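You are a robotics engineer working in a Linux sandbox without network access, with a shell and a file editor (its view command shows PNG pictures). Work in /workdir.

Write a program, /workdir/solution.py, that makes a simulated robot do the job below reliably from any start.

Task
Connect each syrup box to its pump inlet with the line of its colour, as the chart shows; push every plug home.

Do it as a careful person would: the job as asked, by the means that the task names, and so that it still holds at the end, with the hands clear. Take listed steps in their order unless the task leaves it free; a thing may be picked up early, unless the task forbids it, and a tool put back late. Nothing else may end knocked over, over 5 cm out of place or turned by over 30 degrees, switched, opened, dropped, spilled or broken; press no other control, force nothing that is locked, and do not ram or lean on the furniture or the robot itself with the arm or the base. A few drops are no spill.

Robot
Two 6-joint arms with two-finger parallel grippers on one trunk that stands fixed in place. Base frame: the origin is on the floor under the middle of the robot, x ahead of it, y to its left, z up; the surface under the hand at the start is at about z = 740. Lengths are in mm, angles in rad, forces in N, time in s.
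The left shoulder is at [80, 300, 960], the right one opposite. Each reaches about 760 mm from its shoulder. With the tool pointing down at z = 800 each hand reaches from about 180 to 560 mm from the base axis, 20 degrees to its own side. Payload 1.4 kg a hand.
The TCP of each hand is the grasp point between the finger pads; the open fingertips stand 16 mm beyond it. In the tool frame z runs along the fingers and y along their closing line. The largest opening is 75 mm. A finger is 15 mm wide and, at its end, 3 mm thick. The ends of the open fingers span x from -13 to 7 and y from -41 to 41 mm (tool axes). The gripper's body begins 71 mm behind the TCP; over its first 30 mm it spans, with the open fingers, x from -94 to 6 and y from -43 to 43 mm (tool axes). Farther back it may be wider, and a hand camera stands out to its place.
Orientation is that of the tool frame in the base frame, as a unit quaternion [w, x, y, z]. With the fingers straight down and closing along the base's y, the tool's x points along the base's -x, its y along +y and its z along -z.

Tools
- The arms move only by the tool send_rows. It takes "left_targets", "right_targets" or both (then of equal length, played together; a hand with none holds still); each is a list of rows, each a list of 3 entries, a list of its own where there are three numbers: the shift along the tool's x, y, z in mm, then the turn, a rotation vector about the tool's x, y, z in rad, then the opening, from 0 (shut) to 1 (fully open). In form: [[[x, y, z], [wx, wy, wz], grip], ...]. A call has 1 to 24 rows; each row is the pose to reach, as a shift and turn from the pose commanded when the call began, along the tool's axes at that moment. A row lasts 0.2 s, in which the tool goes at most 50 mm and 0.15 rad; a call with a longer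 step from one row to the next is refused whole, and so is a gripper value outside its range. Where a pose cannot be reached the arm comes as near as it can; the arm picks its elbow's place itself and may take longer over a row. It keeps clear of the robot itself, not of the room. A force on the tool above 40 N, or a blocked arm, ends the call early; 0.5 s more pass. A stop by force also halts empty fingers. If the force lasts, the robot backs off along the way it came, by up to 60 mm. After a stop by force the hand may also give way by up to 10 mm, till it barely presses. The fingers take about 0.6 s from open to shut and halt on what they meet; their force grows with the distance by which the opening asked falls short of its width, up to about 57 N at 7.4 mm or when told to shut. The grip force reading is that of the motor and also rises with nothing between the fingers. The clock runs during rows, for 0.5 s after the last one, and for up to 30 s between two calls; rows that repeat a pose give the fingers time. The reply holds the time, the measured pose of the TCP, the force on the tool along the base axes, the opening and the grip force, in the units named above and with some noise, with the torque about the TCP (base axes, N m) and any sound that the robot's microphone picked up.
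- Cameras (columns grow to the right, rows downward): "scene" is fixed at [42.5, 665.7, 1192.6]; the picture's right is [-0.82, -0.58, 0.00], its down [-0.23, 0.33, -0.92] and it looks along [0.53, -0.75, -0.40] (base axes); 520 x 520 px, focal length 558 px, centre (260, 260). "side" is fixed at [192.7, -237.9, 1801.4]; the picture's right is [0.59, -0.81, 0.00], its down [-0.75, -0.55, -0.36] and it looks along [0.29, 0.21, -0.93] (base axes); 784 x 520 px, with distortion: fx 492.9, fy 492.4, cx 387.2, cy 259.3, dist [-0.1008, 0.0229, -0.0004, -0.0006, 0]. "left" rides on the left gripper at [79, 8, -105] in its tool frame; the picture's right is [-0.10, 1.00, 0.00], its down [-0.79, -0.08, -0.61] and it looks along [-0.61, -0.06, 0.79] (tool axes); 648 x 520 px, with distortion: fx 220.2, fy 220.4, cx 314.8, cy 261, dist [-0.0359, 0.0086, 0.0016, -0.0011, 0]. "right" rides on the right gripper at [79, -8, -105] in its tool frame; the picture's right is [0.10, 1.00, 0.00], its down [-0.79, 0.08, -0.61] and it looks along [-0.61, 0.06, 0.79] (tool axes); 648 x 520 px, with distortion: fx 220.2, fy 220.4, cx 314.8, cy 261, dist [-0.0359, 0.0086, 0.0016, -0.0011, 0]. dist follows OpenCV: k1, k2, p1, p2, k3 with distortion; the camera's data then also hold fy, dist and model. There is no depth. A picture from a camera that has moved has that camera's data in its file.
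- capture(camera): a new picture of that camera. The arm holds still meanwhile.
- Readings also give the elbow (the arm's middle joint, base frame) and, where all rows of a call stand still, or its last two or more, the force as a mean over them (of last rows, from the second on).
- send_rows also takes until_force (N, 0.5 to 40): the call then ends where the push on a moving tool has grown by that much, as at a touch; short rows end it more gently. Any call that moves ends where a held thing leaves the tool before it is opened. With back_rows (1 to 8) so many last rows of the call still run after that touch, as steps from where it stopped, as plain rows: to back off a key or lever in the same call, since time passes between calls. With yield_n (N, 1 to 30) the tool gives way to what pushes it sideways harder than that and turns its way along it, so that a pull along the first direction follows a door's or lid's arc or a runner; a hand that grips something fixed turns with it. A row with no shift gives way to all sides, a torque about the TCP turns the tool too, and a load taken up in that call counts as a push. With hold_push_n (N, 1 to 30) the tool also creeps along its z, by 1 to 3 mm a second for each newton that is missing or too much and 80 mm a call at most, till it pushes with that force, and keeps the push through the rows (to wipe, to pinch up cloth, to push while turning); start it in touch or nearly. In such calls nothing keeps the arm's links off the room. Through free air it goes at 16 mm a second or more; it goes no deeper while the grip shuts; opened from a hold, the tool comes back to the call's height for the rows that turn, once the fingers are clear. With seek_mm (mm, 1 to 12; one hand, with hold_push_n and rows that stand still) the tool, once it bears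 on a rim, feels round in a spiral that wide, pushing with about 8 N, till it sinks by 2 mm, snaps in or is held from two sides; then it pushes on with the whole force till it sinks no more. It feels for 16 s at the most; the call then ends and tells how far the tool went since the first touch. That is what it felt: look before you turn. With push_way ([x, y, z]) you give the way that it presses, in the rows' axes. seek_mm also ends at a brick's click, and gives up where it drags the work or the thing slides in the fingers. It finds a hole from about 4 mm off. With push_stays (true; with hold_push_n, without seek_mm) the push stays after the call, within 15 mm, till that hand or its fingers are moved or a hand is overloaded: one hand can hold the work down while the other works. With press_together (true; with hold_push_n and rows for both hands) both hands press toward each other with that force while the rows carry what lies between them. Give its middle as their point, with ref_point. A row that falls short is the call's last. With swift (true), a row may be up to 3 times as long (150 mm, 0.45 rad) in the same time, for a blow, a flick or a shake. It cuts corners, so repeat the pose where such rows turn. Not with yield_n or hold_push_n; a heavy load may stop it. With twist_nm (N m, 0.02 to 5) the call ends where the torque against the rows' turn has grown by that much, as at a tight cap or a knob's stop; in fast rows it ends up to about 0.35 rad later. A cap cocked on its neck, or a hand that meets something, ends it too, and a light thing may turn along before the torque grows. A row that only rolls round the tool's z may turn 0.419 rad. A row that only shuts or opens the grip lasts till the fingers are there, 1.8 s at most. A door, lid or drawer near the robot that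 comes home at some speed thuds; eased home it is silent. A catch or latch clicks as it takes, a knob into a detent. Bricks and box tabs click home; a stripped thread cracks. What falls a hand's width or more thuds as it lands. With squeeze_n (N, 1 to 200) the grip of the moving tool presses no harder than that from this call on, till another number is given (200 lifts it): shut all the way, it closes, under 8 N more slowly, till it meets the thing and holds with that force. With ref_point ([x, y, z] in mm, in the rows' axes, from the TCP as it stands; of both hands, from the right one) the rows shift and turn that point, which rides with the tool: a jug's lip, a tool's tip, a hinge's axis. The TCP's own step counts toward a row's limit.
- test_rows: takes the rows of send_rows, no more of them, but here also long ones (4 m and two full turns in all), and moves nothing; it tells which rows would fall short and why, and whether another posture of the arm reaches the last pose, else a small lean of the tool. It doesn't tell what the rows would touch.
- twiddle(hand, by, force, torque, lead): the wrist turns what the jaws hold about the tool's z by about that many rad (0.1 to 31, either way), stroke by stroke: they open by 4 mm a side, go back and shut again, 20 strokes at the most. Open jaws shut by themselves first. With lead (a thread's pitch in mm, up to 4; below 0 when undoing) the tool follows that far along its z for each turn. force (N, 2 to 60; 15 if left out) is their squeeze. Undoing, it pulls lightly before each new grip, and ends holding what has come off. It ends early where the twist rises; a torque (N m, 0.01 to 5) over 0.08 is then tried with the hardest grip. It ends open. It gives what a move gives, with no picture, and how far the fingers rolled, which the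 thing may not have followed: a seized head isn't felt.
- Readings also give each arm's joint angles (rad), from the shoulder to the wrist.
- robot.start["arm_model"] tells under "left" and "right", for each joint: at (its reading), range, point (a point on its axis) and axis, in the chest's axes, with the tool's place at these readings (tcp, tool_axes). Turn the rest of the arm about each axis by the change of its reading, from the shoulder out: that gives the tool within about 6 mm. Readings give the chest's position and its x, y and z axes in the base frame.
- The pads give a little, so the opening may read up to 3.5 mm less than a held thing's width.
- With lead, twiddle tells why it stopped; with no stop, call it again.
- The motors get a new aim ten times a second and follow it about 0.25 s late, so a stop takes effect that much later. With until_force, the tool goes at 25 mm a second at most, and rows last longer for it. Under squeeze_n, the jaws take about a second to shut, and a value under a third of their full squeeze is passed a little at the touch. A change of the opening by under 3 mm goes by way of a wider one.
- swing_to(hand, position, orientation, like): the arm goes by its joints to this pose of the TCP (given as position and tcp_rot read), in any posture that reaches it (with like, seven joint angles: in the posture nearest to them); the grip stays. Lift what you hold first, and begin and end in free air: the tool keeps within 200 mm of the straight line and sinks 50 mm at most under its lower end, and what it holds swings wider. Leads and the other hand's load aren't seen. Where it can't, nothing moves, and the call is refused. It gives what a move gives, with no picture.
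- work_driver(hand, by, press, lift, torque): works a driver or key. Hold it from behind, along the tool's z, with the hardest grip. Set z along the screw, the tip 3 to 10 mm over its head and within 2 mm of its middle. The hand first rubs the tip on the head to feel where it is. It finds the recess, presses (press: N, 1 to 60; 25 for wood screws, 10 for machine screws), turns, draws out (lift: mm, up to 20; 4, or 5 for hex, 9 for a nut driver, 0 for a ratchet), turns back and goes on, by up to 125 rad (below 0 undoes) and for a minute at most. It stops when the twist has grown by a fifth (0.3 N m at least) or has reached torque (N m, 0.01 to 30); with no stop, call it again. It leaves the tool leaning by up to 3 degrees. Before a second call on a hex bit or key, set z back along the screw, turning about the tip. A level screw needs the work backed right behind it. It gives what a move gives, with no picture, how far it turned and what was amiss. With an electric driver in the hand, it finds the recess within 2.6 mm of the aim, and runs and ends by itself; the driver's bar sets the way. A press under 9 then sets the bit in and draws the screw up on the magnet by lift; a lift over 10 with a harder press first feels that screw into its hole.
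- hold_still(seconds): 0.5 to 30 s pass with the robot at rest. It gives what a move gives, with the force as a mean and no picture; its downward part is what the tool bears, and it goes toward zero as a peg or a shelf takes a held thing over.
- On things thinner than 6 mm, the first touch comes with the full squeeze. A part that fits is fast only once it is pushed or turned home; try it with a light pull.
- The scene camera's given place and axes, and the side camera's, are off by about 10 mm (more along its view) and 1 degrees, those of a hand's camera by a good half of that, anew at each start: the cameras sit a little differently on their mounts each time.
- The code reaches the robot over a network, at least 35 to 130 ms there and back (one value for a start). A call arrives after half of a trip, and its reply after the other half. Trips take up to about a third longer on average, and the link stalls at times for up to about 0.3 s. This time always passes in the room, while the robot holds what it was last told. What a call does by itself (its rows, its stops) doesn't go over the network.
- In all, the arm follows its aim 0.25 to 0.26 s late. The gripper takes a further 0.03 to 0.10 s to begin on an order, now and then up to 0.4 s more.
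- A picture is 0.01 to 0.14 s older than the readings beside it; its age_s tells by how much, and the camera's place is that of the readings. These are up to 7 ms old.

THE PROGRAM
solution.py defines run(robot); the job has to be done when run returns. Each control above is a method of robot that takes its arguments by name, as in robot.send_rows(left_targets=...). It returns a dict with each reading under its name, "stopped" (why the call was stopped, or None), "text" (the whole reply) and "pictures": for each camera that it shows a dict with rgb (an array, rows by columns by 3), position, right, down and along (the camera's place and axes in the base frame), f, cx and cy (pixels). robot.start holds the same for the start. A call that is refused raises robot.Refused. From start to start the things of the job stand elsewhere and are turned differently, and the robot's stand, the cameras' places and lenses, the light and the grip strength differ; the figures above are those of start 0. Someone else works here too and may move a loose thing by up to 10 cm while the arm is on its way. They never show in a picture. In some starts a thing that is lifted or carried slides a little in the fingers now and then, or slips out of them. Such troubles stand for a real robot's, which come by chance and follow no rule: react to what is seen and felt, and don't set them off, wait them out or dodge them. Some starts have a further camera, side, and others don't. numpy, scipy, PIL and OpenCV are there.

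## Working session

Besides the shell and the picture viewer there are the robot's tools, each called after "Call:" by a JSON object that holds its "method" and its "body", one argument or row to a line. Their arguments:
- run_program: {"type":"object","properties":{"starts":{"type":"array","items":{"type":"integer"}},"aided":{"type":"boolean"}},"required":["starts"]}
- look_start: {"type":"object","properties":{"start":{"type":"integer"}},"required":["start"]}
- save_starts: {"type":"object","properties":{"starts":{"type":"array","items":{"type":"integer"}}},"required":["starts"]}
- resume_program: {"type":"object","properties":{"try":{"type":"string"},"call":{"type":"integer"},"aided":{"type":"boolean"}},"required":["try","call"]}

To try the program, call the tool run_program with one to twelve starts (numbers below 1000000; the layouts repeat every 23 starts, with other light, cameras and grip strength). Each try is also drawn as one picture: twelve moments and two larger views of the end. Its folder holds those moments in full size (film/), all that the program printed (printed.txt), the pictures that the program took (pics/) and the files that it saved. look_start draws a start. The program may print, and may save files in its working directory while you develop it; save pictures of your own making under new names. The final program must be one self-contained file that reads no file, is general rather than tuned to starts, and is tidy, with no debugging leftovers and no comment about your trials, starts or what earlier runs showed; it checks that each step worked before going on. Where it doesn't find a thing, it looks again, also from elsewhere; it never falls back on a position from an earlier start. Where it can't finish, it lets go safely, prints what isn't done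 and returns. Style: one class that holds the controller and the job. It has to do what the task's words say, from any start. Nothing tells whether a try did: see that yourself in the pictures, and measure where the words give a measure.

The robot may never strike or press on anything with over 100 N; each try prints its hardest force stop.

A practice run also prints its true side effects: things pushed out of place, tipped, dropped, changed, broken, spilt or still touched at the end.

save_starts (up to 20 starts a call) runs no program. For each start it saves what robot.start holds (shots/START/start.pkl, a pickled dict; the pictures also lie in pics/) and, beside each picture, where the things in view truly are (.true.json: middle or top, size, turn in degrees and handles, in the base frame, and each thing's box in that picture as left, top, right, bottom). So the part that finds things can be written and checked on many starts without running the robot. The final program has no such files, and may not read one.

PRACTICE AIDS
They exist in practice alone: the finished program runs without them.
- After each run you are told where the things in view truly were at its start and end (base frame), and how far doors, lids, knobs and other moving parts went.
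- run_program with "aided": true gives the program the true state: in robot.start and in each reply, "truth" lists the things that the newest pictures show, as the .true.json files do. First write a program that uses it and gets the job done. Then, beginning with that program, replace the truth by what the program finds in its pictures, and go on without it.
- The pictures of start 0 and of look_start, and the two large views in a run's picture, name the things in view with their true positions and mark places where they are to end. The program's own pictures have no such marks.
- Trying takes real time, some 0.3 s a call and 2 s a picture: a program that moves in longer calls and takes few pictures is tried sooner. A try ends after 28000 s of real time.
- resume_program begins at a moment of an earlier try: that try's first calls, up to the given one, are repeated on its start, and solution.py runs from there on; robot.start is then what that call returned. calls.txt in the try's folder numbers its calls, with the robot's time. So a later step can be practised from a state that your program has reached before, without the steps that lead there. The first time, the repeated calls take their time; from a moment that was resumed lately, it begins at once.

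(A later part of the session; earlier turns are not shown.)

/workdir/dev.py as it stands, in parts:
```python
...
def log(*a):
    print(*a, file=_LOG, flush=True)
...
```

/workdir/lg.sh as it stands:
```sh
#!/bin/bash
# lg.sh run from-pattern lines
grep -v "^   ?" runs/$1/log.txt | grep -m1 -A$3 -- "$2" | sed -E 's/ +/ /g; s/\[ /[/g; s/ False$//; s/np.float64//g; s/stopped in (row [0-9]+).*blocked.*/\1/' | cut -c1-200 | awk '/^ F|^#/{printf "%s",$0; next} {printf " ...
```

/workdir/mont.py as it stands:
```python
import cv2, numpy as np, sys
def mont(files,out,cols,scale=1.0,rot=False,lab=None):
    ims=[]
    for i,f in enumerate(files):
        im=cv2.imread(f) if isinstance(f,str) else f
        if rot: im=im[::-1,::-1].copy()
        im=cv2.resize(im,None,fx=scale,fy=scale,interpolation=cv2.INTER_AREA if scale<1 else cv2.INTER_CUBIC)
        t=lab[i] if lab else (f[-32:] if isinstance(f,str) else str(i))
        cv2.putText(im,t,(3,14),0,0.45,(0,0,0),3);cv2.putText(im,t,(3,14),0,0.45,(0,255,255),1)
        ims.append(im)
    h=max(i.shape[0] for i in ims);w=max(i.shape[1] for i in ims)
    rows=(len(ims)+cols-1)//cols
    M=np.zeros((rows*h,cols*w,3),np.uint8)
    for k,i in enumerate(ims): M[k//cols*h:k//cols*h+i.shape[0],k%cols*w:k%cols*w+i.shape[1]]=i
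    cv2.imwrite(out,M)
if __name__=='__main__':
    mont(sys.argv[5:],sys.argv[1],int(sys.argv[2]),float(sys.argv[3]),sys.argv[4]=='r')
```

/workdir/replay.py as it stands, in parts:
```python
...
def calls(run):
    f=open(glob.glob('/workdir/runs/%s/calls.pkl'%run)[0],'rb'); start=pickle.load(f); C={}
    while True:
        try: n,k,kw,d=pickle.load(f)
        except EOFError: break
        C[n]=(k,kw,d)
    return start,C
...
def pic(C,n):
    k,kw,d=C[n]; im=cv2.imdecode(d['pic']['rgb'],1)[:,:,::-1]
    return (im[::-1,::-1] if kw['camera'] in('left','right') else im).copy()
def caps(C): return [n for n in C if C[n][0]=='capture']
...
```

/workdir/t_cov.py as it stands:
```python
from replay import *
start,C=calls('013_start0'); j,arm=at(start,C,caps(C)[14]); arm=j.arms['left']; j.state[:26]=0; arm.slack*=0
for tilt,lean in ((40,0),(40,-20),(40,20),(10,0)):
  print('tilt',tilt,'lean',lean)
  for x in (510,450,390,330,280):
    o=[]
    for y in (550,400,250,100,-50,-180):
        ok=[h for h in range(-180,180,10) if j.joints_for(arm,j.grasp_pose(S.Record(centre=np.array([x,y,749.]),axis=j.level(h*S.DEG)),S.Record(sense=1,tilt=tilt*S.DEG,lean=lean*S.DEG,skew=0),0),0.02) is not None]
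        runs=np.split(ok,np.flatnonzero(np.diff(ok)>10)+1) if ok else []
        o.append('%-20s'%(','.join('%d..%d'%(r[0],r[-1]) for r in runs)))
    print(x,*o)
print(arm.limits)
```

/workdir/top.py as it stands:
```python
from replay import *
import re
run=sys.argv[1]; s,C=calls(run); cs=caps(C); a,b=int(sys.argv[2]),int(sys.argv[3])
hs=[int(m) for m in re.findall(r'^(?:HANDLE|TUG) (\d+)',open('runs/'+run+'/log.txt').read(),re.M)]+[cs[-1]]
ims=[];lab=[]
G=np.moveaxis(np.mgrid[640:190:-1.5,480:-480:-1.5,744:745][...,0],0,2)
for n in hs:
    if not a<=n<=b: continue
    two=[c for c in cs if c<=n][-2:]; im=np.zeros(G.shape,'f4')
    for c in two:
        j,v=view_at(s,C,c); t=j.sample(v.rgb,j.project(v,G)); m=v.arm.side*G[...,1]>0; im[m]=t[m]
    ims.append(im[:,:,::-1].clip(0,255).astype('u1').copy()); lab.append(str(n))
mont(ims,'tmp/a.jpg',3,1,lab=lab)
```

View /workdir/tmp/a.jpg

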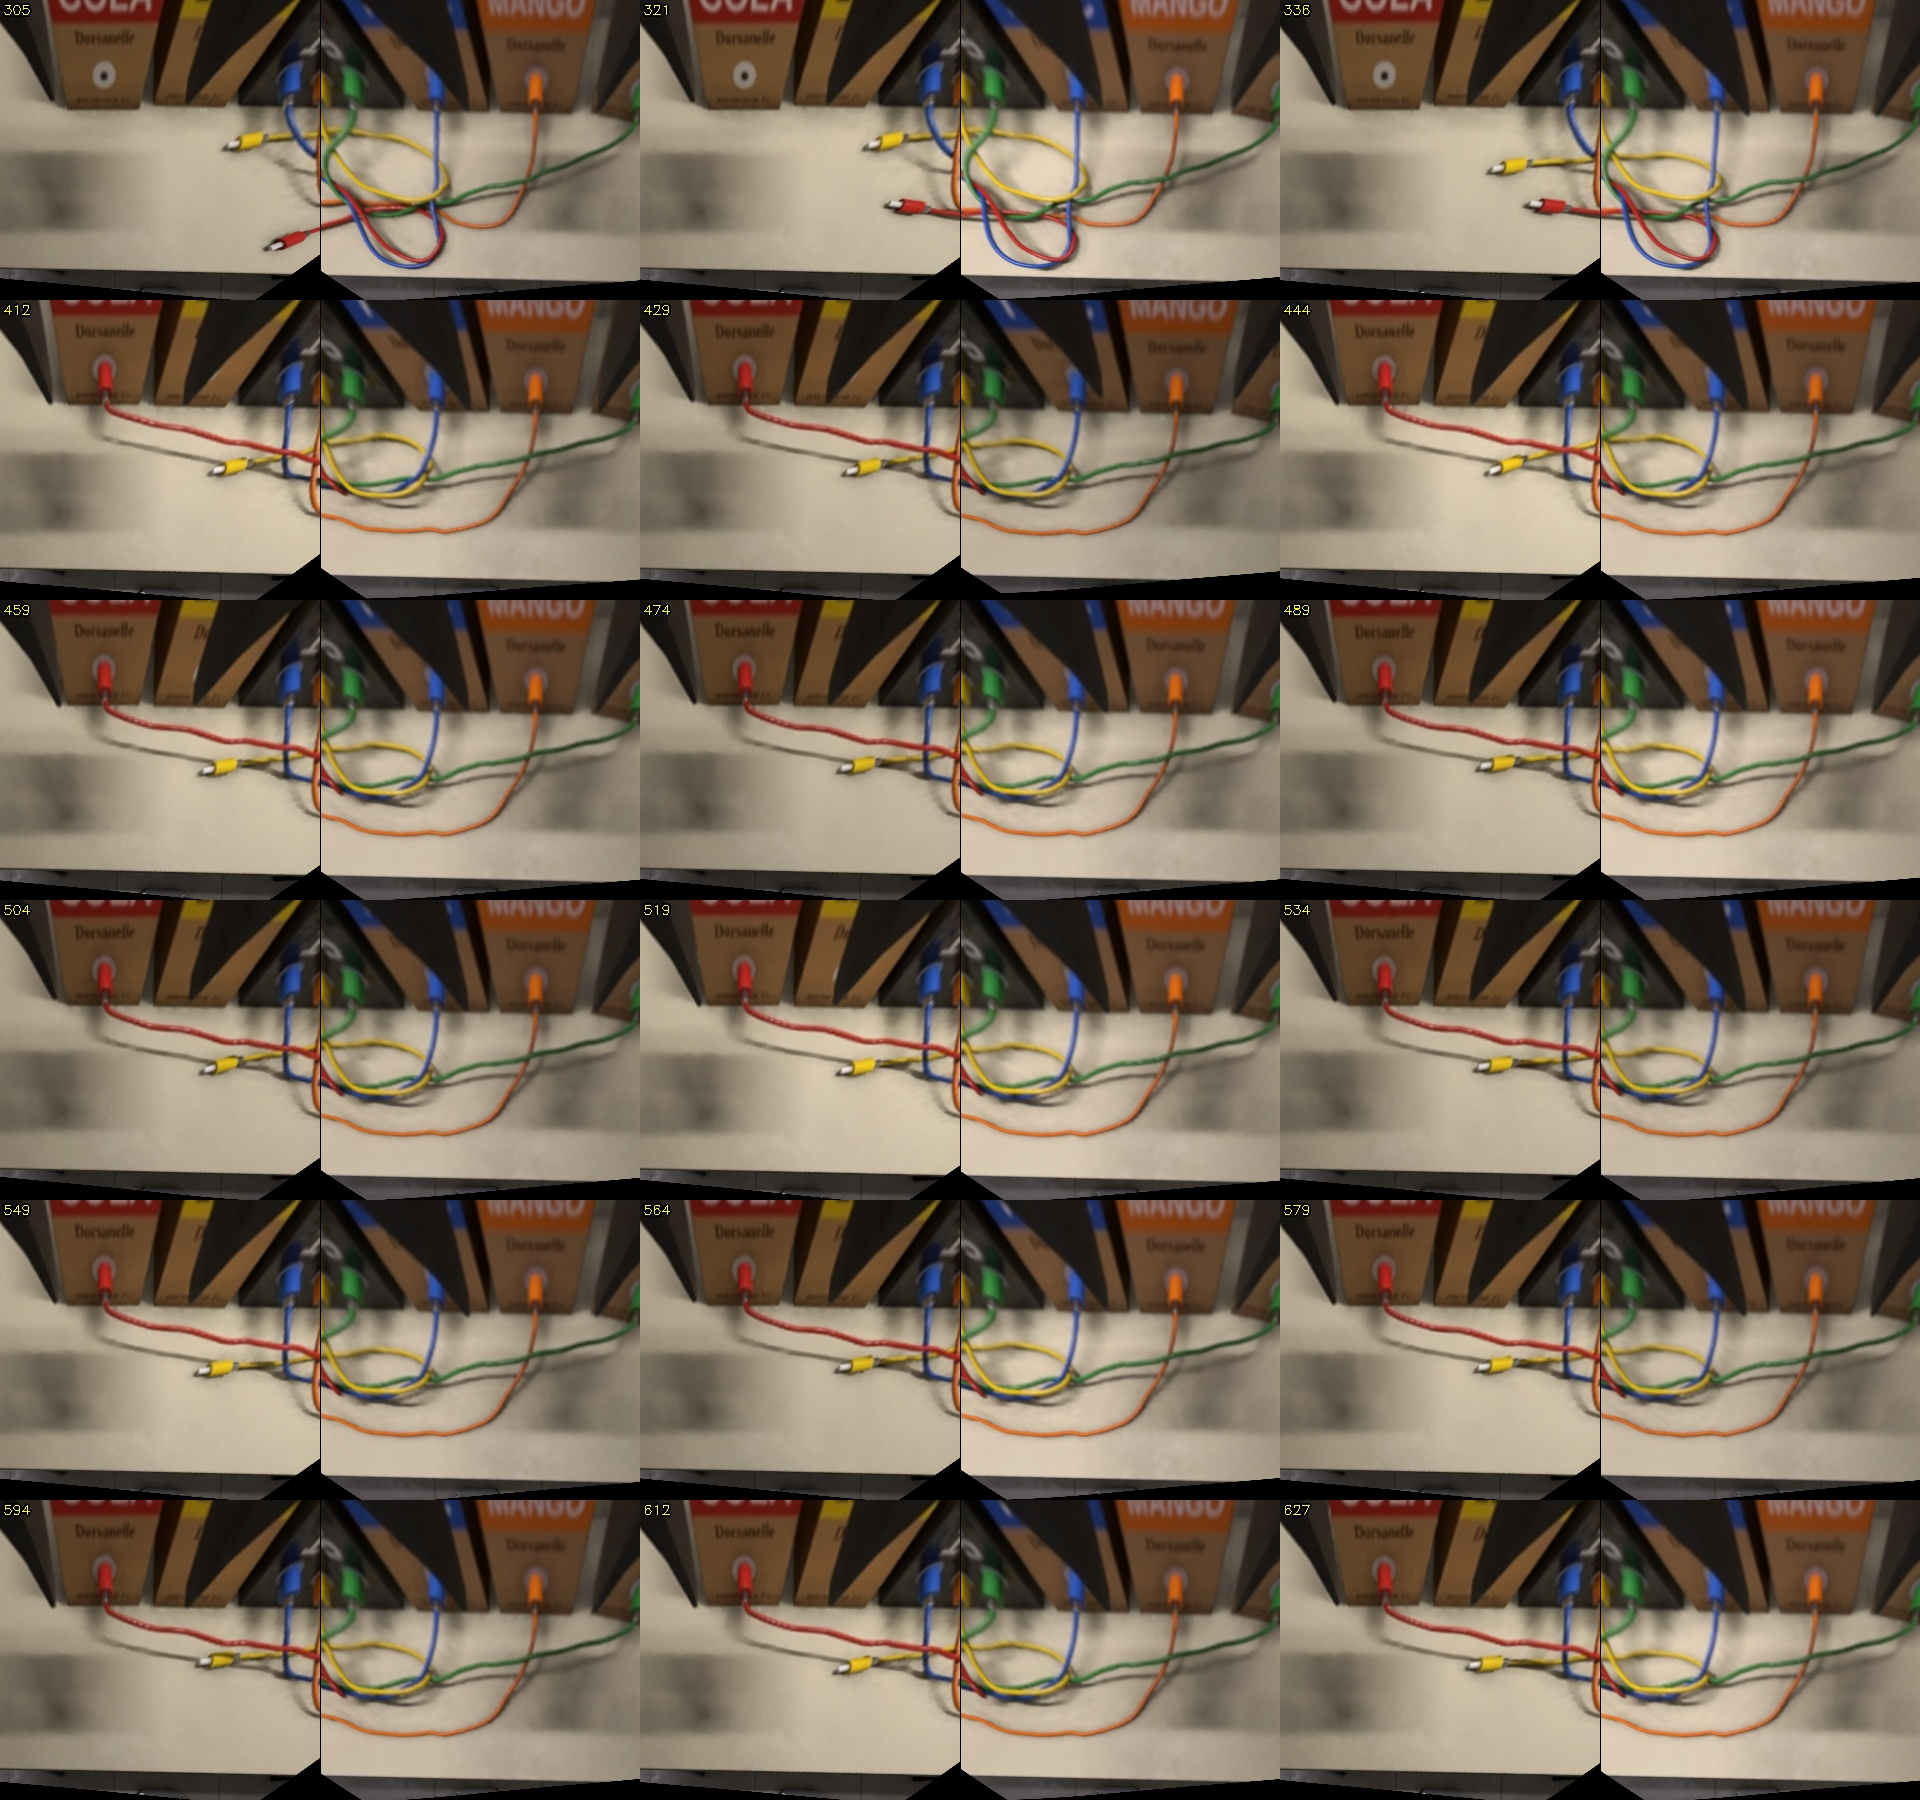

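```bash
cd /workdir && python3 t_cov.py | head -7; cat > t_sd.py <<'E'
import re,glob,numpy as np
np.set_printoptions(precision=0,suppress=True,linewidth=200)
def nums(s): return [float(x) for x in re.findall(r'-?\d+\.?\d*(?:e[-+]\d+)?',s)]
D=[]
for run in sorted(glob.glob('runs/01[5-9]*')+glob.glob('runs/02*')):
    scan=[];fresh=True;pend=None;cur=None
    for l in open(run+'/log.txt'):
        t=l.split()
        if not t: continue
        if t[0]=='?':
            if fresh: scan=[];fresh=False
            scan.append((t[1],t[2],nums(l)[:4]))
        elif t[0] in('HANDLE','TUG'):
            if pend and not fresh:
                c=[s for s in scan if s[0]==pend[0]]
                if c:
                    s=min(c,key=lambda s:np.hypot(s[2][0]-pend[2][0],s[2][1]-pend[2][1]))
                    D.append((run[5:],pend[3],pend[0],pend[1],pend[2],s[2],pend[4],pend[5]))
            pend=None;fresh=True
            if t[0]=='HANDLE':
                c=[s for s in scan if s[0]==t[3] and s[1]==t[4]]; cur=c and c[0]; rel='relay' in l; kind=' '.join(t[4:9])
        elif t[0]=='set_down' and cur and 'array' in l:
            n=nums(l); pend=(cur[0],cur[2],n[1:5],int(n[0]),rel,kind)
wrap=lambda a:(a+180)%360-180
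if __name__=='__main__':
  last=None
  for r,n,c,a,s,b,rel,kind in D:
    if not rel: continue
    if last==(r,c,round(s[0]/5),s[1]): continue
    last=(r,c,round(s[0]/5),s[1])
    tr=np.array(s[:2])-a[:2]+150*np.array([np.cos(np.radians(a[3])),np.sin(np.radians(a[3]))]); th=np.degrees(np.arctan2(tr[1],tr[0]))
    print(r,n,c[:3],kind[:22],'from',[int(x) for x in a[:2]+a[3:]],'to',[int(x) for x in s[:2]+s[3:]],'trail %d'%th,'got',np.array(b[:2])-s[:2],int(b[3]))
E
python3 t_sd.py
```

```text
tilt 40 lean 0
510 -60..110             -80..110             -100..90             -120..70             -100..30             -70..-30            
450 -60..130             -80..110             -100..80             -120..70             -120..40             -100..-10           
390 -60..130             -70..110             -100..80             -120..60             -140..50             -120..0             
330 -50..-20,30..130     -70..-20,30..110     -100..-20,30..80     -130..-20,30..50     -150..-20,30..40     -130..-20           
280 60..140              -60..-50,60..110     -100..-50,60..70     -130..-50            -150..-50            -150..-50           
tilt 40 lean -20
015_start15 285 yel yellow ('left', 1, 10) from [441, 217, 113] to [431, 240, 90] trail 113 got [2. 2.] 111
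015_start16 355 ora orange ('left', 1, 10) from [445, -16, -114] to [389, -100, -60] trail -117 got [ 0. -1.] -90
015_start19 425 red red ('right', 1, 25) l from [442, 63, 107] to [443, 120, 75] trail 101 got [-17.  -6.] 97
015_start2 442 red red ('left', 1, 10) le from [410, 147, 107] to [441, 160, 75] trail 94 got [ 4. -3.] 92
015_start5 288 red red ('right', 1, 25) l from [327, 46, 107] to [370, 120, 75] trail 90 got [-2.  1.] 90
015_start8 345 red red ('right', 1, 25) l from [344, 187, 109] to [358, 200, 75] trail 102 got [17. 23.] 79
015_start9 289 red red ('right', 1, 25) l from [352, 151, 124] to [412, 180, 75] trail 98 got [-65. -35.] 123
015_start9 377 red red ('right', 1, 25) l from [355, 142, 117] to [392, 180, 75] trail 100 got [ 2. -9.] 78
016_start13 479 yel yellow ('left', 1, 25) from [410, 192, 111] to [394, 260, 90] trail 108 got [-16. -17.] 108
016_start13 539 yel yellow ('left', 1, -5) from [434, 182, 111] to [374, 260, 90] trail 117 got [-4. -6.] 95
016_start17 478 ora orange ('right', -1, 2 from [456, -235, -127] to [450, -240, -90] trail -127 got [  6. -16.] -112
016_start18 505 red red ('right', 1, 25) l from [280, -16, 84] to [305, 100, 60] trail 81 got [  3. -10.] 78
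016_start20 361 yel yellow ('left', 1, 10) from [486, 224, 105] to [481, 300, 90] trail 101 got [-24.  -7.] 100
016_start22 349 gre green ('left', 1, 25)  from [314, 30, -96] to [346, -20, -60] trail -85 got [-2.  2.] -83
016_start22 374 gre green ('left', 1, 25)  from [344, -20, -86] to [366, -40, -60] trail -79 got [-4. -3.] -75
016_start22 519 ora orange ('right', 1, 10 from [395, -172, -43] to [386, -180, -45] trail -47 got [-7. -2.] -47
016_start26 407 red red ('right', 1, 25) l from [379, 40, 109] to [399, 120, 75] trail 97 got [7. 1.] 69
016_start27 496 red red ('left', -1, 25) l from [327, 62, 124] to [365, 160, 75] trail 101 got [ -5. -21.] 99
018_start24 205 red pump ('right', 1, 10)  from [372, -275, -106] to [402, -200, -90] trail -99 got [-5. -7.] -66
018_start24 346 ora orange ('left', 1, 25) from [399, -93, -114] to [423, -120, -75] trail -102 got [-2.  3.] -86
018_start25 315 red red ('right', 1, 25) l from [377, 107, 100] to [383, 140, 75] trail 96 got [2. 5.] 89
018_start28 301 red red ('right', 1, 25) l from [343, 102, 109] to [370, 140, 75] trail 96 got [-10. -11.] 89
018_start34 285 yel yellow ('left', 1, -5) from [397, 120, 103] to [387, 140, 75] trail 104 got [ 1. -1.] 107
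018_start34 300 yel yellow ('left', -1, 25 from [388, 139, 107] to [387, 160, 75] trail 105 got [-1. -6.] 105
018_start34 330 yel yellow ('left', 1, 25) from [382, 166, 106] to [387, 180, 75] trail 102 got [-7.  1.] 103
018_start34 345 yel yellow ('left', 1, 10) from [381, 181, 103] to [387, 200, 75] trail 99 got [ 0. -1.] 100
018_start34 390 red red ('right', 1, 25) l from [320, 183, 109] to [347, 200, 75] trail 97 got [ 7. -7.] 74
018_start36 322 yel yellow ('left', -1, 25 from [388, 127, 107] to [355, 180, 75] trail 111 got [-2.  1.] 95
018_start40 317 ora orange ('right', -1, 2 from [451, -221, -120] to [456, -220, -90] trail -118 got [ -1. -10.] -107
018_start41 312 red red ('right', 1, 25) l from [278, 52, 112] to [326, 80, 60] trail 92 got [3. 2.] 82
018_start41 327 yel yellow ('left', 1, -5) from [423, 114, 103] to [386, 140, 75] trail 112 got [ 1. -3.] 101
018_start41 420 yel yellow ('right', 1, 25 from [387, 136, 104] to [386, 160, 75] trail 102 got [ -2. -14.] 107
018_start41 618 yel yellow ('left', -1, 25 from [389, 158, 103] to [386, 180, 75] trail 102 got [  5. -10.] 96
018_start45 282 ora orange ('right', 1, 25 from [391, -211, -116] to [406, -220, -90] trail -109 got [-7. -9.] -103
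018_start45 326 gre green ('left', 1, 25)  from [328, -5, -112] to [367, -140, -75] trail -93 got [-21.  32.] -104
018_start46 199 gre pump ('left', 1, 25) l from [441, 277, 89] to [373, 200, 75] trail 131 got [-35.  36.] 125
018_start46 215 gre pump ('left', -1, 25)  from [338, 236, 125] to [353, 200, 120] trail 129 got [-18.  16.] 141
018_start46 444 gre pump ('left', 1, -5) l from [491, 351, 113] to [353, -40, -60] trail -127 got [-6.  7.] -43
018_start46 505 gre green ('right', -1, -5 from [472, -225, -73] to [433, -280, -90] trail -88 got [-4.  6.] -92
018_start49 239 gre pump ('left', 1, 25) l from [404, 234, 74] to [440, 200, 60] trail 54 got [0. 4.] 62
018_start49 408 gre green ('right', 1, 10) from [492, -287, -84] to [461, -300, -75] trail -95 got [4. 6.] -94
018_start50 368 yel yellow ('left', -1, 25 from [429, 172, 100] to [406, 240, 90] trail 102 got [7. 0.] 98
018_start50 414 red red ('right', 1, 25) l from [336, 132, 102] to [366, 160, 75] trail 90 got [3. 1.] 83
```

```bash
cd /workdir && python3 top.py 018_start45 240 540 && cp tmp/a.jpg tmp/b.jpg && python3 top.py 018_start28 200 420
```

```text
(no output)
```

View /workdir/tmp/b.jpg

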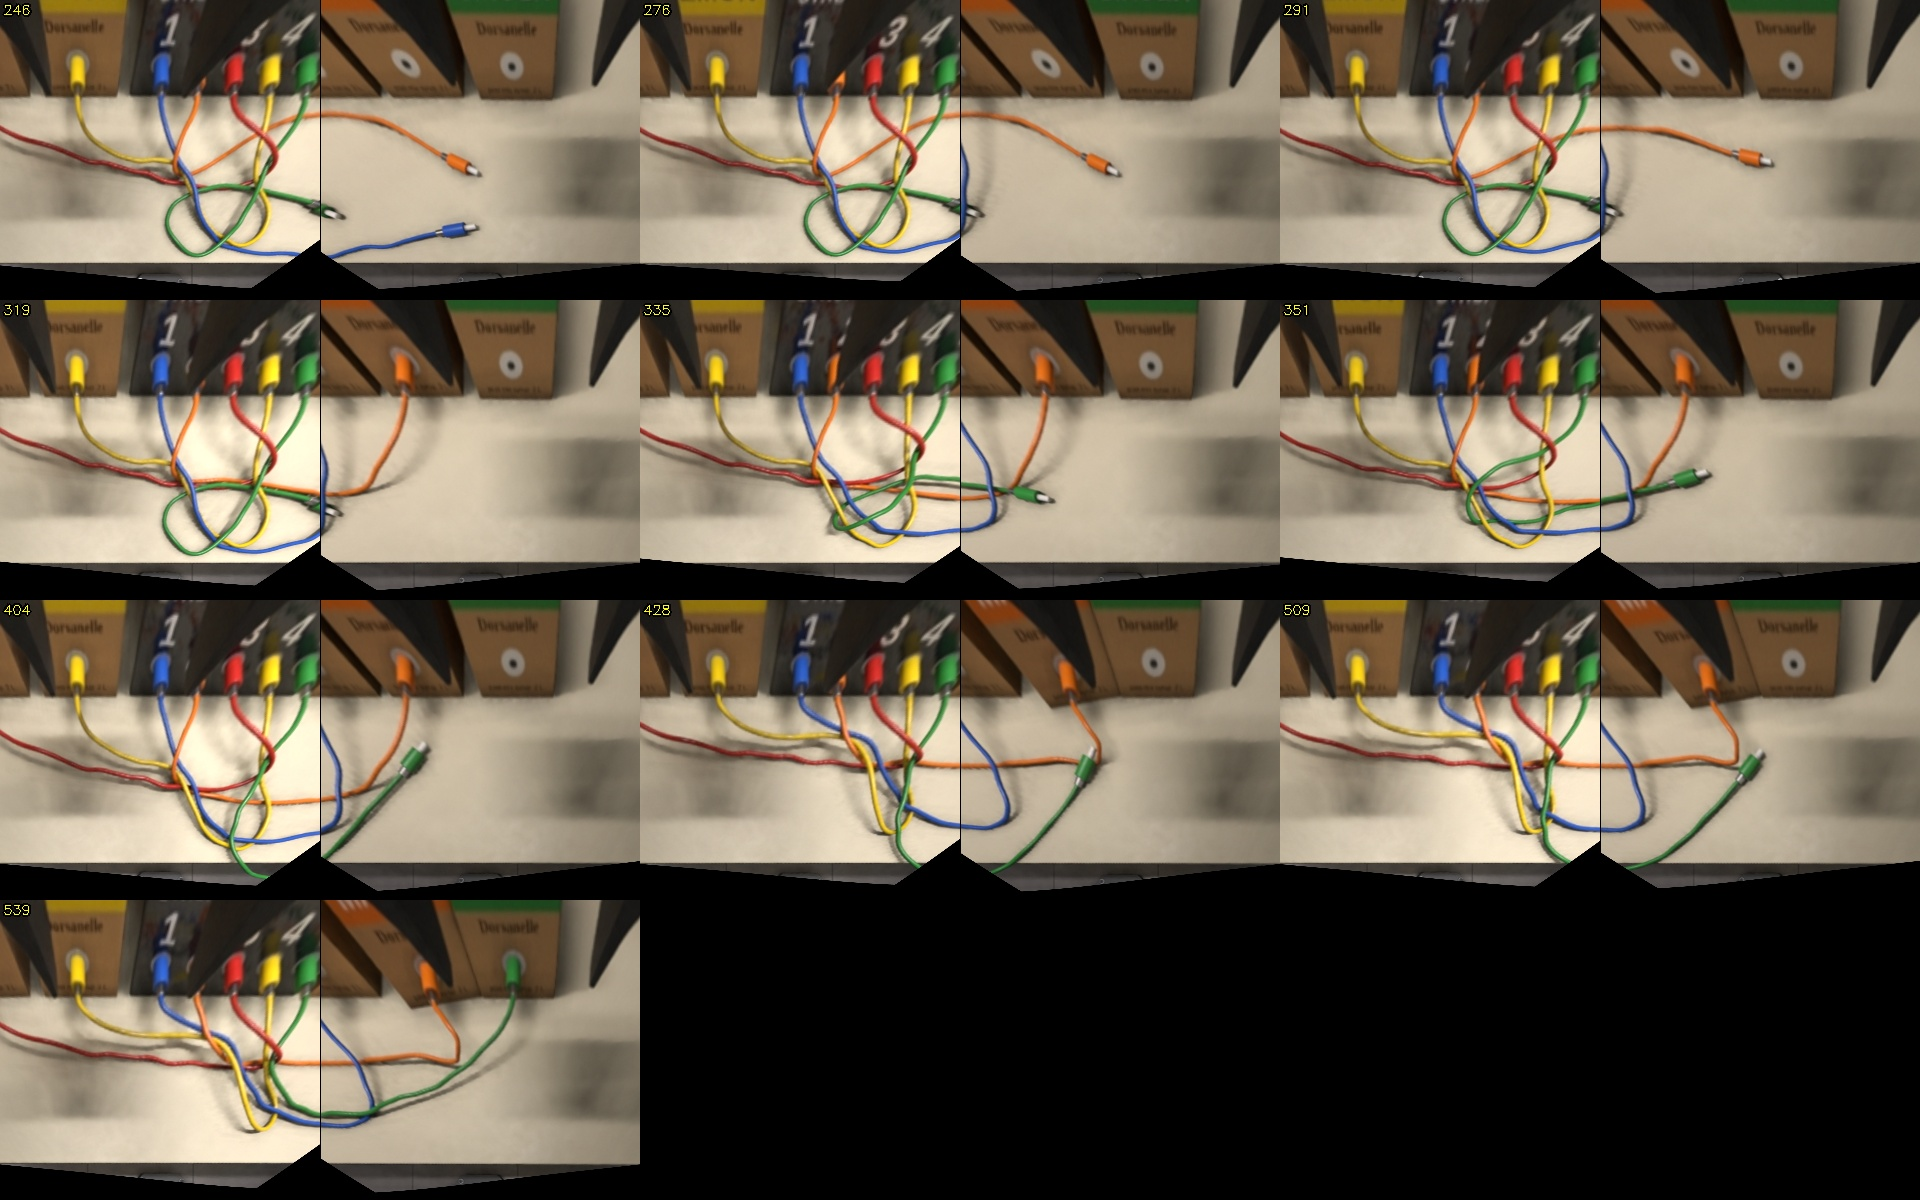

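View /workdir/tmp/a.jpg

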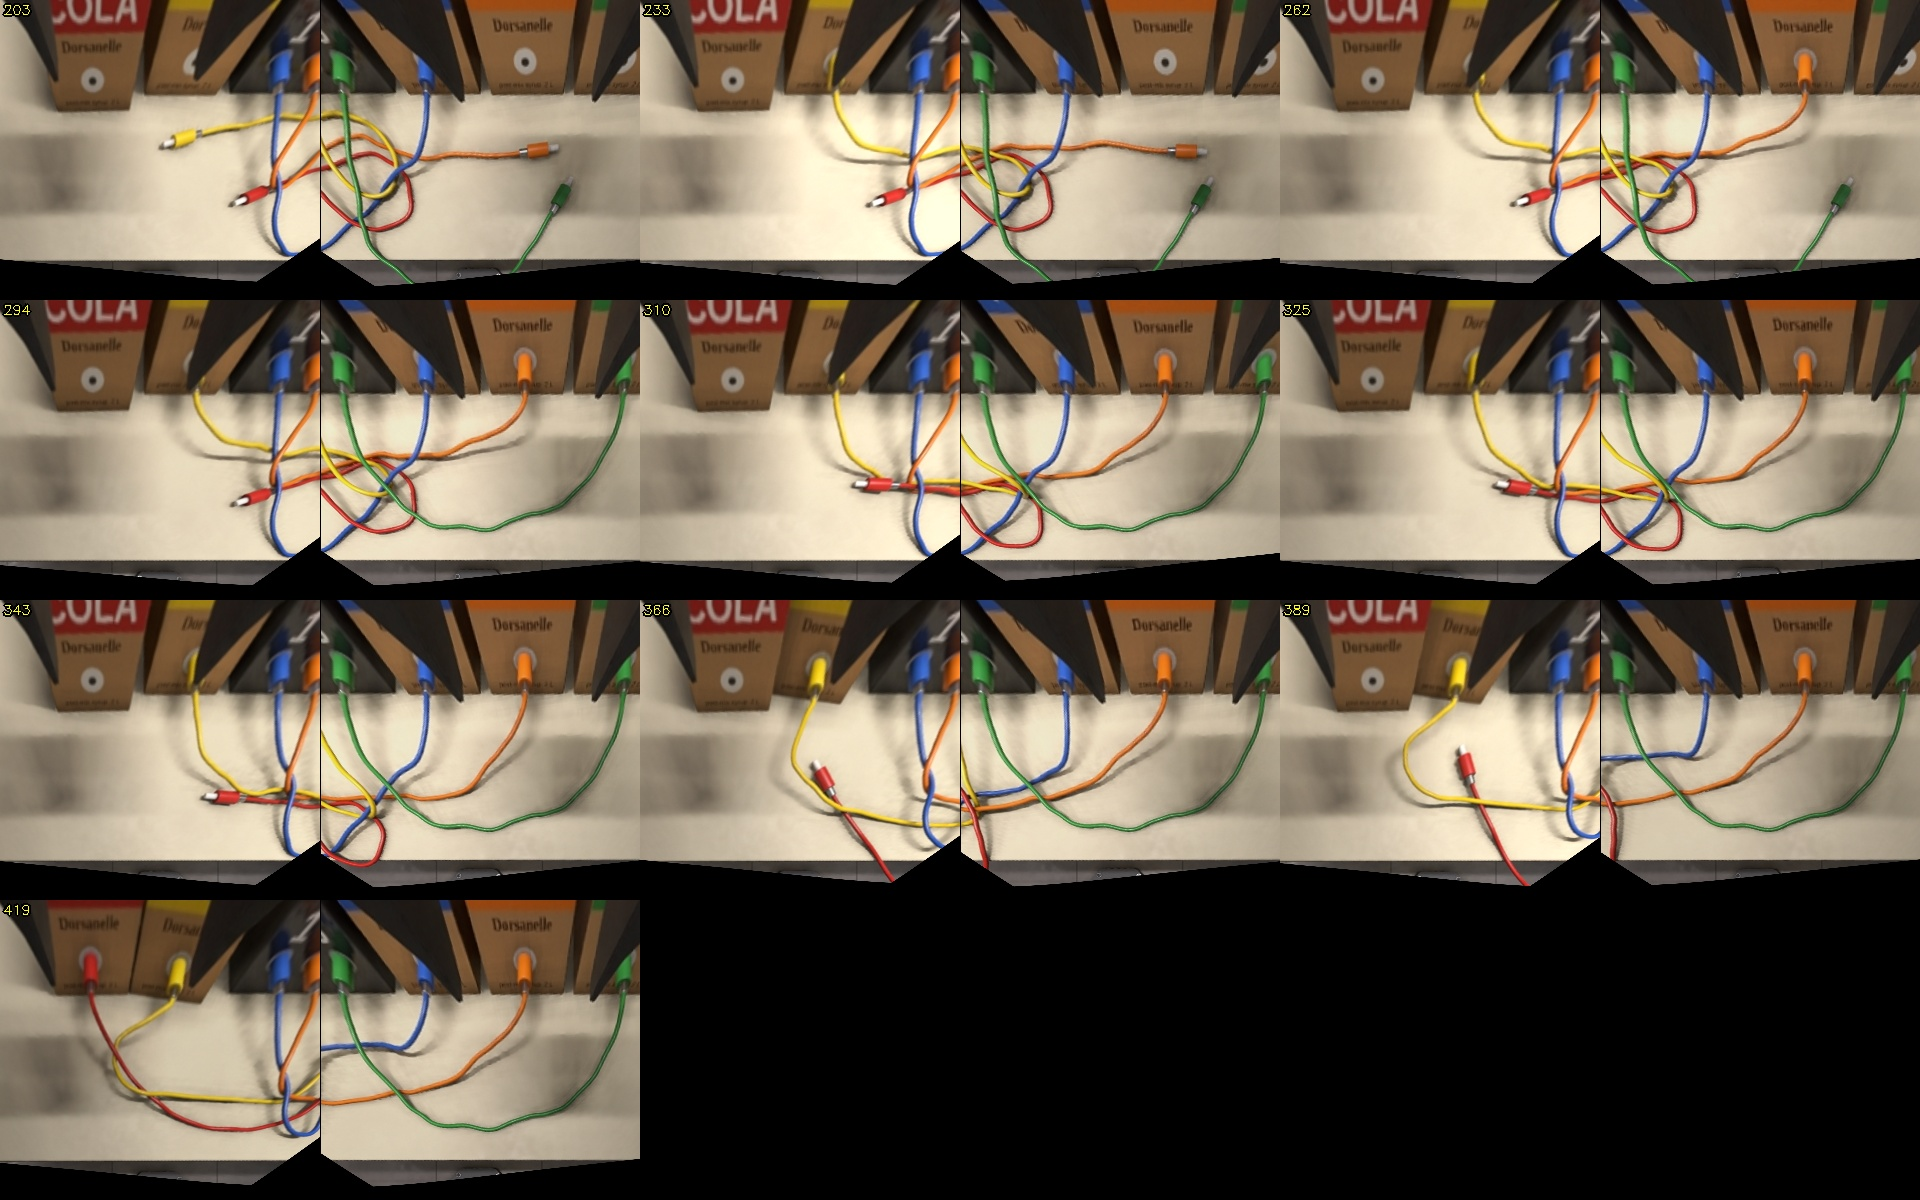

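```bash
cd /workdir && cat > /tmp/p.py <<'E'
from replay import *
ims=[];lab=[]
for run,a,b in (('018_start45',405,413),('018_start28',344,352),('018_start28',367,375)):
    s,C=calls(run)
    for n in caps(C):
        if a<=n<=b: ims.append(pic(C,n)[100:460,100:560].copy()); lab.append('%s %d'%(run,n))
    for n in range(a,b+7):
        k,kw,d=C[n]; h='right' if run.endswith('45') else 'left'
        print(n,k,len(kw.get(h+'_targets',[])),d.get(h+'_position'),d.get(h+'_force'),d.get(h+'_opening'))
mont(ims,'tmp/a.jpg',2,1.3,lab=lab)
E
python3 /tmp/p.py
```

```text
405 send_rows 11 [384.1, -131.4, 832.3] [0.4, -0.3, 2.0] 33.1
406 capture 0 None None None
407 send_rows 6 [382.5, -129.4, 783.2] [0.7, 0.2, 1.2] 26.2
408 send_rows 8 [382.5, -131.3, 757.6] [-1.3, -0.4, 5.0] 25.9
409 send_rows 2 [383.8, -130.1, 758.0] [-0.9, 0.9, 5.5] 16.7
410 send_rows 8 [382.7, -128.5, 802.7] [1.1, -1.1, -3.7] 16.7
411 send_rows 12 [401.3, -254.3, 801.3] [1.4, 10.9, -2.2] 16.7
412 capture 0 None None None
413 send_rows 8 [403.0, -256.0, 800.1] [0.7, 10.6, -1.2] 16.7
414 send_rows 5 [421.6, -260.9, 787.7] [-4.0, 8.5, -0.1] 16.7
415 send_rows 8 [427.1, -261.6, 787.3] [-4.2, 9.2, 0.0] 16.7
416 send_rows 9 [431.4, -264.1, 788.1] [-4.4, 10.5, -0.6] 16.7
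417 send_rows 9 [433.3, -266.5, 789.8] [-5.4, 14.1, -1.0] 16.7
418 send_rows 9 [434.0, -267.6, 790.8] [-5.3, 14.7, -1.7] 16.7
419 send_rows 8 [409.8, -262.8, 794.3] [4.9, 11.3, -3.7] 16.7
344 send_rows 14 [331.7, 133.6, 828.3] [-0.6, 2.6, 0.9] 39.1
345 capture 0 None None None
346 send_rows 6 [328.8, 132.7, 780.4] [-0.3, -0.1, 1.0] 34.3
347 send_rows 7 [328.9, 131.7, 759.6] [0.8, -0.7, 1.5] 34.3
348 send_rows 2 [328.8, 131.8, 759.5] [0.6, -1.1, 3.9] 17.0
349 send_rows 7 [330.0, 129.6, 803.2] [0.0, 0.8, -1.8] 17.0
350 send_rows 17 [383.8, 312.8, 806.1] [3.9, -5.0, -3.9] 17.0
351 capture 0 None None None
352 send_rows 5 [403.0, 325.1, 791.8] [-1.9, -4.7, 0.0] 17.0
353 send_rows 8 [411.3, 325.6, 791.9] [-1.5, -2.3, 1.4] 17.0
354 send_rows 9 [412.7, 330.0, 794.9] [-2.9, -4.7, -0.5] 17.0
355 send_rows 9 [414.8, 332.2, 795.4] [-2.6, -6.4, -0.7] 17.0
356 send_rows 9 [415.7, 333.3, 795.7] [-2.8, -6.6, -0.5] 17.0
357 send_rows 7 [388.6, 325.4, 798.6] [5.1, -6.5, -2.9] 17.0
358 send_rows 20 [343.4, 187.6, 795.3] [1.5, 0.7, 2.0] 16.9
367 send_rows 10 [349.6, 201.4, 826.5] [0.3, 1.1, 2.4] 32.6
368 capture 0 None None None
369 send_rows 6 [349.6, 198.4, 778.1] [-0.4, -0.4, 1.9] 25.7
370 send_rows 7 [348.2, 199.1, 757.4] [0.5, 1.2, 2.2] 25.7
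371 send_rows 2 [348.4, 199.2, 757.3] [0.3, 0.1, 1.1] 16.6
372 send_rows 7 [349.8, 200.6, 802.9] [-0.1, 0.6, -1.8] 16.6
373 send_rows 9 [380.6, 320.1, 804.0] [1.5, -4.2, -2.1] 16.6
374 capture 0 None None None
375 send_rows 5 [401.1, 328.8, 792.7] [-1.6, -4.1, 0.9] 16.6
376 send_rows 8 [409.5, 328.7, 793.1] [-2.6, -2.5, 0.1] 16.6
377 send_rows 9 [412.3, 331.6, 795.7] [-2.8, -4.7, 0.1] 16.6
378 send_rows 9 [412.7, 333.8, 795.0] [-2.0, -4.2, -0.2] 16.6
379 send_rows 9 [412.8, 334.7, 796.5] [-2.6, -4.8, 0.3] 16.6
380 send_rows 7 [384.2, 327.0, 797.0] [4.4, -5.1, -2.7] 16.6
381 send_rows 11 [371.7, 193.0, 793.4] [-0.6, 0.3, 1.1] 16.6
```

View /workdir/tmp/a.jpg

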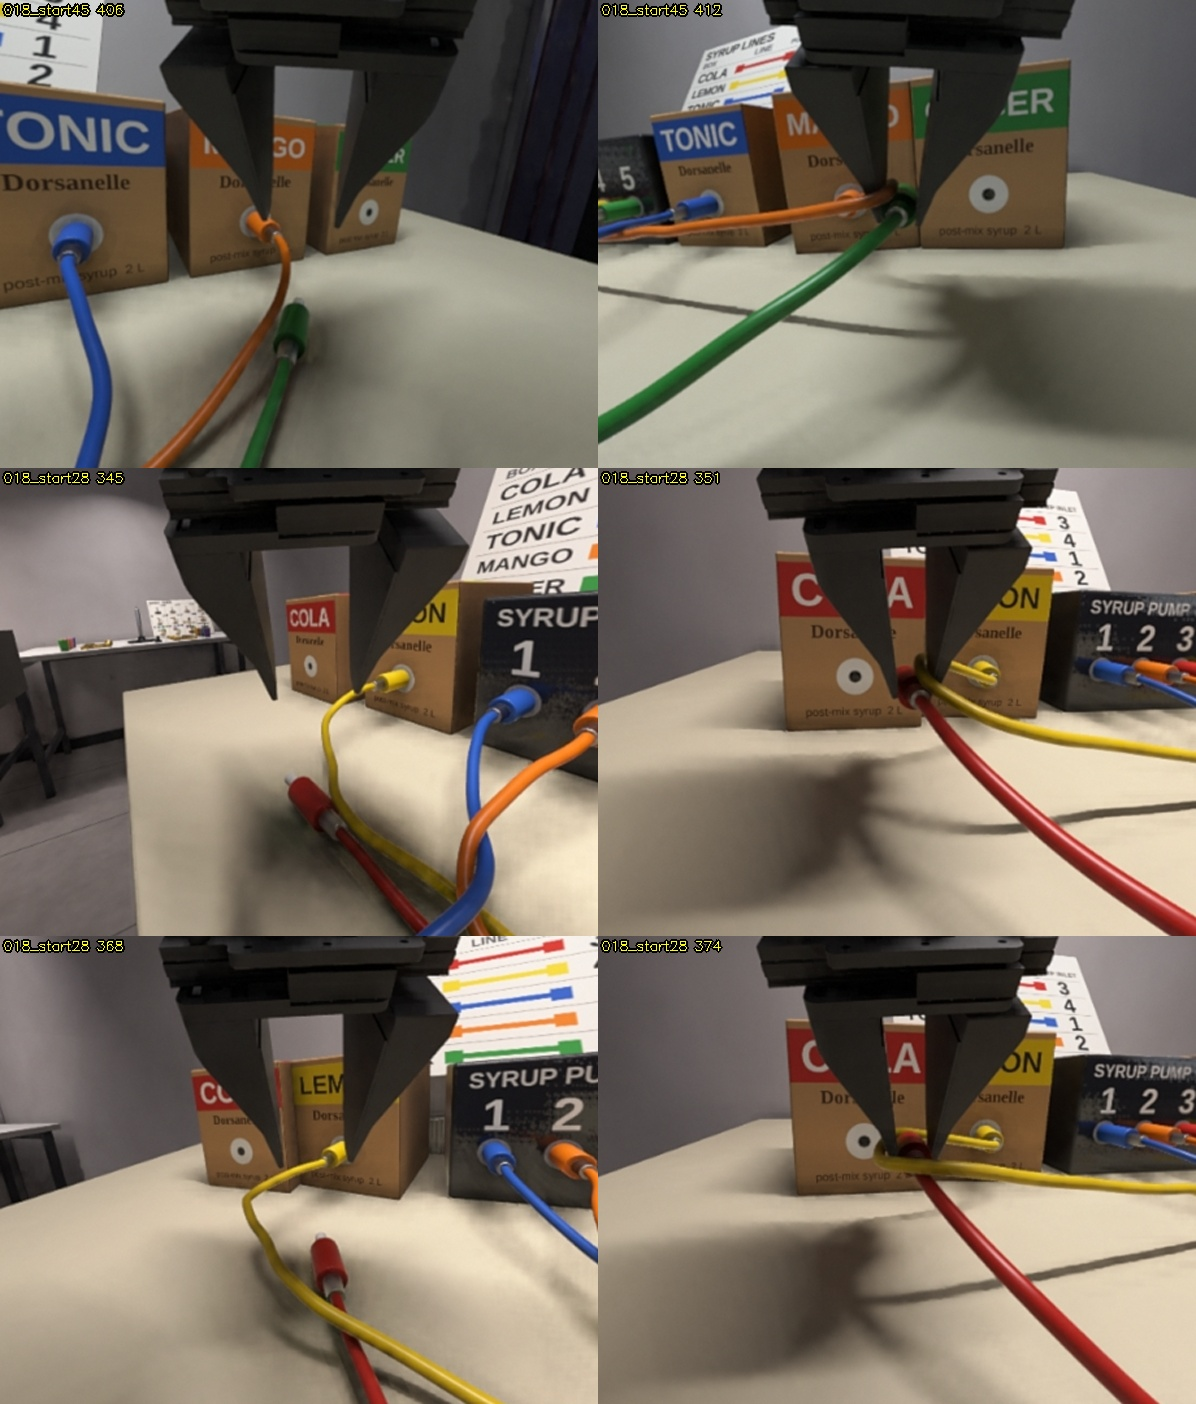

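```bash
cd /workdir && for a in "25 58" "45 62" "46 336" "46 483" "36 118" "28 325"; do set -- $a; ./lg.sh 018_start$1 "HANDLE $2 " 6 | cut -c1-220; done; cat > t_disp.py <<'E'
from replay import *
for run in sorted(glob.glob('runs/'+sys.argv[1])):
    s,C=calls(run[5:]); cs=caps(C); st=[pickle.loads(C[n][2]['job'])['state'][26:].reshape(6,3) for n in (cs[15],cs[-1])]
    c=[a[:,:2]+75*np.c_[np.cos(a[:,2]),np.sin(a[:,2])] for a in st]
    print(run[5:],np.linalg.norm(c[1]-c[0],axis=1).round(),((st[1]-st[0])[:,2]*57.3).round(),(c[1]-c[0])[:,1].round())
E
python3 t_disp.py '018*'; cat > /tmp/p.py <<'E'
from replay import *
ims=[];lab=[]
for run,a,b in (('018_start25',59,61),('018_start45',63,65),('018_start46',337,339),('018_start46',484,486),('018_start46',491,493),('018_start41',413,417)):
    s,C=calls(run)
    for n in caps(C):
        if a<=n<=b: ims.append(pic(C,n)[140:500,100:560].copy()); lab.append('%s %d'%(run,n))
mont(ims,'tmp/a.jpg',3,1,lab=lab)
E
python3 /tmp/p.py
```

```text
HANDLE 58 92.1 green pump ('right', 1, 40) lean0 sk0 o33 direct 0.0
 look_for 61 0.36 [(array([-8.4 , 21.04, 0.29]), 90, (1.36), (0.75))]
 PICK FAILED
HANDLE 66 110.1 yellow pump ('right', 1, 40) lean20 sk0 o33 direct 0.7
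 look_for 68 0.14 [(array([0.23, -0.98, -0.62]), -89, (1.43), (0.92))]
 clasp 71 ('right', 1, 40) lean20 sk0 o33 direct 0.7 -3.0 [0.4 0.18 4.35] width 16.6
 present 74 True [553.99 11.5 -0.01] held [-5.1 -0. 18.02] 40.1

HANDLE 62 93.8 blue blue ('left', 1, 40) lean0 sk0 o33 direct 0.0
 look_for 65 0.71 [(array([-4.11, -20.15, 0.3 ]), -90, (1.32), (0.81))]
 PICK FAILED
HANDLE 70 112.5 yellow pump ('left', 1, 40) lean20 sk0 o33 direct 0.7
 look_for 74 0.14 [(array([1.25, -0. , -0.45]), -88, (1.42), (0.85))]
 clasp 77 ('left', 1, 40) lean20 sk0 o33 direct 0.7 -3.0 [3.2 4.13 5.76] width 16.5
 present 80 True [497.23 162.58 -0.01] held [-3.84 -0. 14.96] 40.9

HANDLE 336 559.6 green pump ('right', 1, 40) lean-10 sk-13 o35 direct 0.8
 look_for 339 0.56 [(array([-7.55, 9.67, -0.16]), 139, (1.43), (0.92))]
 PICK FAILED
HANDLE 344 577.9 yellow yellow ('left', 1, 40) lean-10 sk-26 o39 direct 1.2
 look_for 346 0.0 [(array([1.82, -0.57, -0.68]), 98, (1.31), (0.67))]
 clasp 349 ('left', 1, 40) lean-10 sk-26 o39 direct 1.2 -3.0 [0.25 0.37 2.75] width 16.4
 present 352 True [541.74 161.5 -0. ] held [-6.24 0. 17.27] 39.8

HANDLE 483 801.7 green green ('right', 1, 40) lean0 sk13 o35 direct 0.4
 look_for 485 0.5 []
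 PICK FAILED
HANDLE 490 811.9 green green ('right', 1, 40) lean0 sk13 o35 direct 2.9
 look_for 492 0.48 []
 PICK FAILED
HANDLE 497 822.0 green green ('right', -1, -5) lean0 sk0 o33 relay 4.6

HANDLE 118 172.2 yellow pump ('right', 1, 40) lean20 sk0 o33 direct 0.7
 look_for 120 0.11 [(array([0.86, -0.44, -0.56]), -89, (1.36), (0.79))]
 clasp 123 ('right', 1, 40) lean20 sk0 o33 direct 0.7 -3.0 [1.94 3.86 4.44] width 16.6#125 ~ right hand out of reach, approached as far as the arm can: row 19 (row 19: the arm would meet the robot's body; short by 3.0 mm
 INSERT FAILED 127
 set_down 127 (array([415.1, -420. , 749. ]), -90) 16.6
HANDLE 137 209.6 green pump ('left', 1, 40) lean0 sk0 o33 direct 0.0

HANDLE 325 515.9 red red ('left', 1, 40) lean0 sk-13 o35 direct 2.9
 look_for 327 0.0 [(array([-0.58, 0.19, -0.52]), 77, (1.33), (0.75))]
 hoses 11.0
 clasp 330 ('left', 1, 40) lean0 sk-13 o29 direct 2.9 5.5 [0.12 1.37 -1.1 ] width 17.8#332 STOPPED stopped in row 4 (left hand): the force on the tool passed its limit at 40 N (the readings are from after the stop); the 
 INSERT FAILED 334
 set_down 334 (array([350.83, 140. , 749. ]), 60) 17.0
018_start24 [1. 1. 1. 1. 3. 1.] [-0.  0.  0.  1. -0.  0.] [-1.  0. -0.  0. -0. -1.]
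018_start25 [12.  2.  2.  2. 21.  3.] [-0. -0.  0. -0.  0. -0.] [-1. -2. -2. -2. -2. -3.]
018_start28 [25. 13.  2.  2.  3.  2.] [-1. -8.  0. -0.  0.  0.] [ 2. 11.  1.  1.  1.  1.]
018_start34 [11.  3.  2.  2.  1.  3.] [-0. -0.  0. -0.  1. -0.] [-2. -2. -2. -2. -1. -3.]
018_start36 [3. 2. 1. 1. 1. 2.] [-0. -0.  0.  0. -0. -0.] [-2. -2. -1. -1. -1. -1.]
018_start40 [21.  3.  3.  4. 11.  3.] [ 0. -0.  0. -0. -0. -0.] [-6. -3. -3. -3. -4. -3.]
018_start41 [7. 3. 3. 2. 8. 3.] [ 0. -0. -0.  0.  0. -0.] [-2. -3. -3. -2. -4. -3.]
018_start45 [ 2.  1.  0. 40.  3.  0.] [-0.  0.  0. -8.  0.  0.] [ -0.   0.   0. -39.  -2.   0.]
018_start46 [19.  2.  3.  3.  3.  2.] [ 0.  0.  0.  0. -0.  0.] [1. 2. 3. 2. 2. 2.]
018_start49 [23.  1.  2.  2.  3.  2.] [ 1. -0. -0. -0. -1.  0.] [ 0. -1. -2. -1. -2. -2.]
018_start50 [23. 22.  3.  3.  3.  2.] [ 1.  0.  0.  0.  0. -0.] [4. 2. 1. 1. 0. 0.]
018_start56 [23.  1.  1.  1.  2.  1.] [ 0. -0. -0. -0. -0. -0.] [-2. -1. -1. -1. -1. -1.]
```

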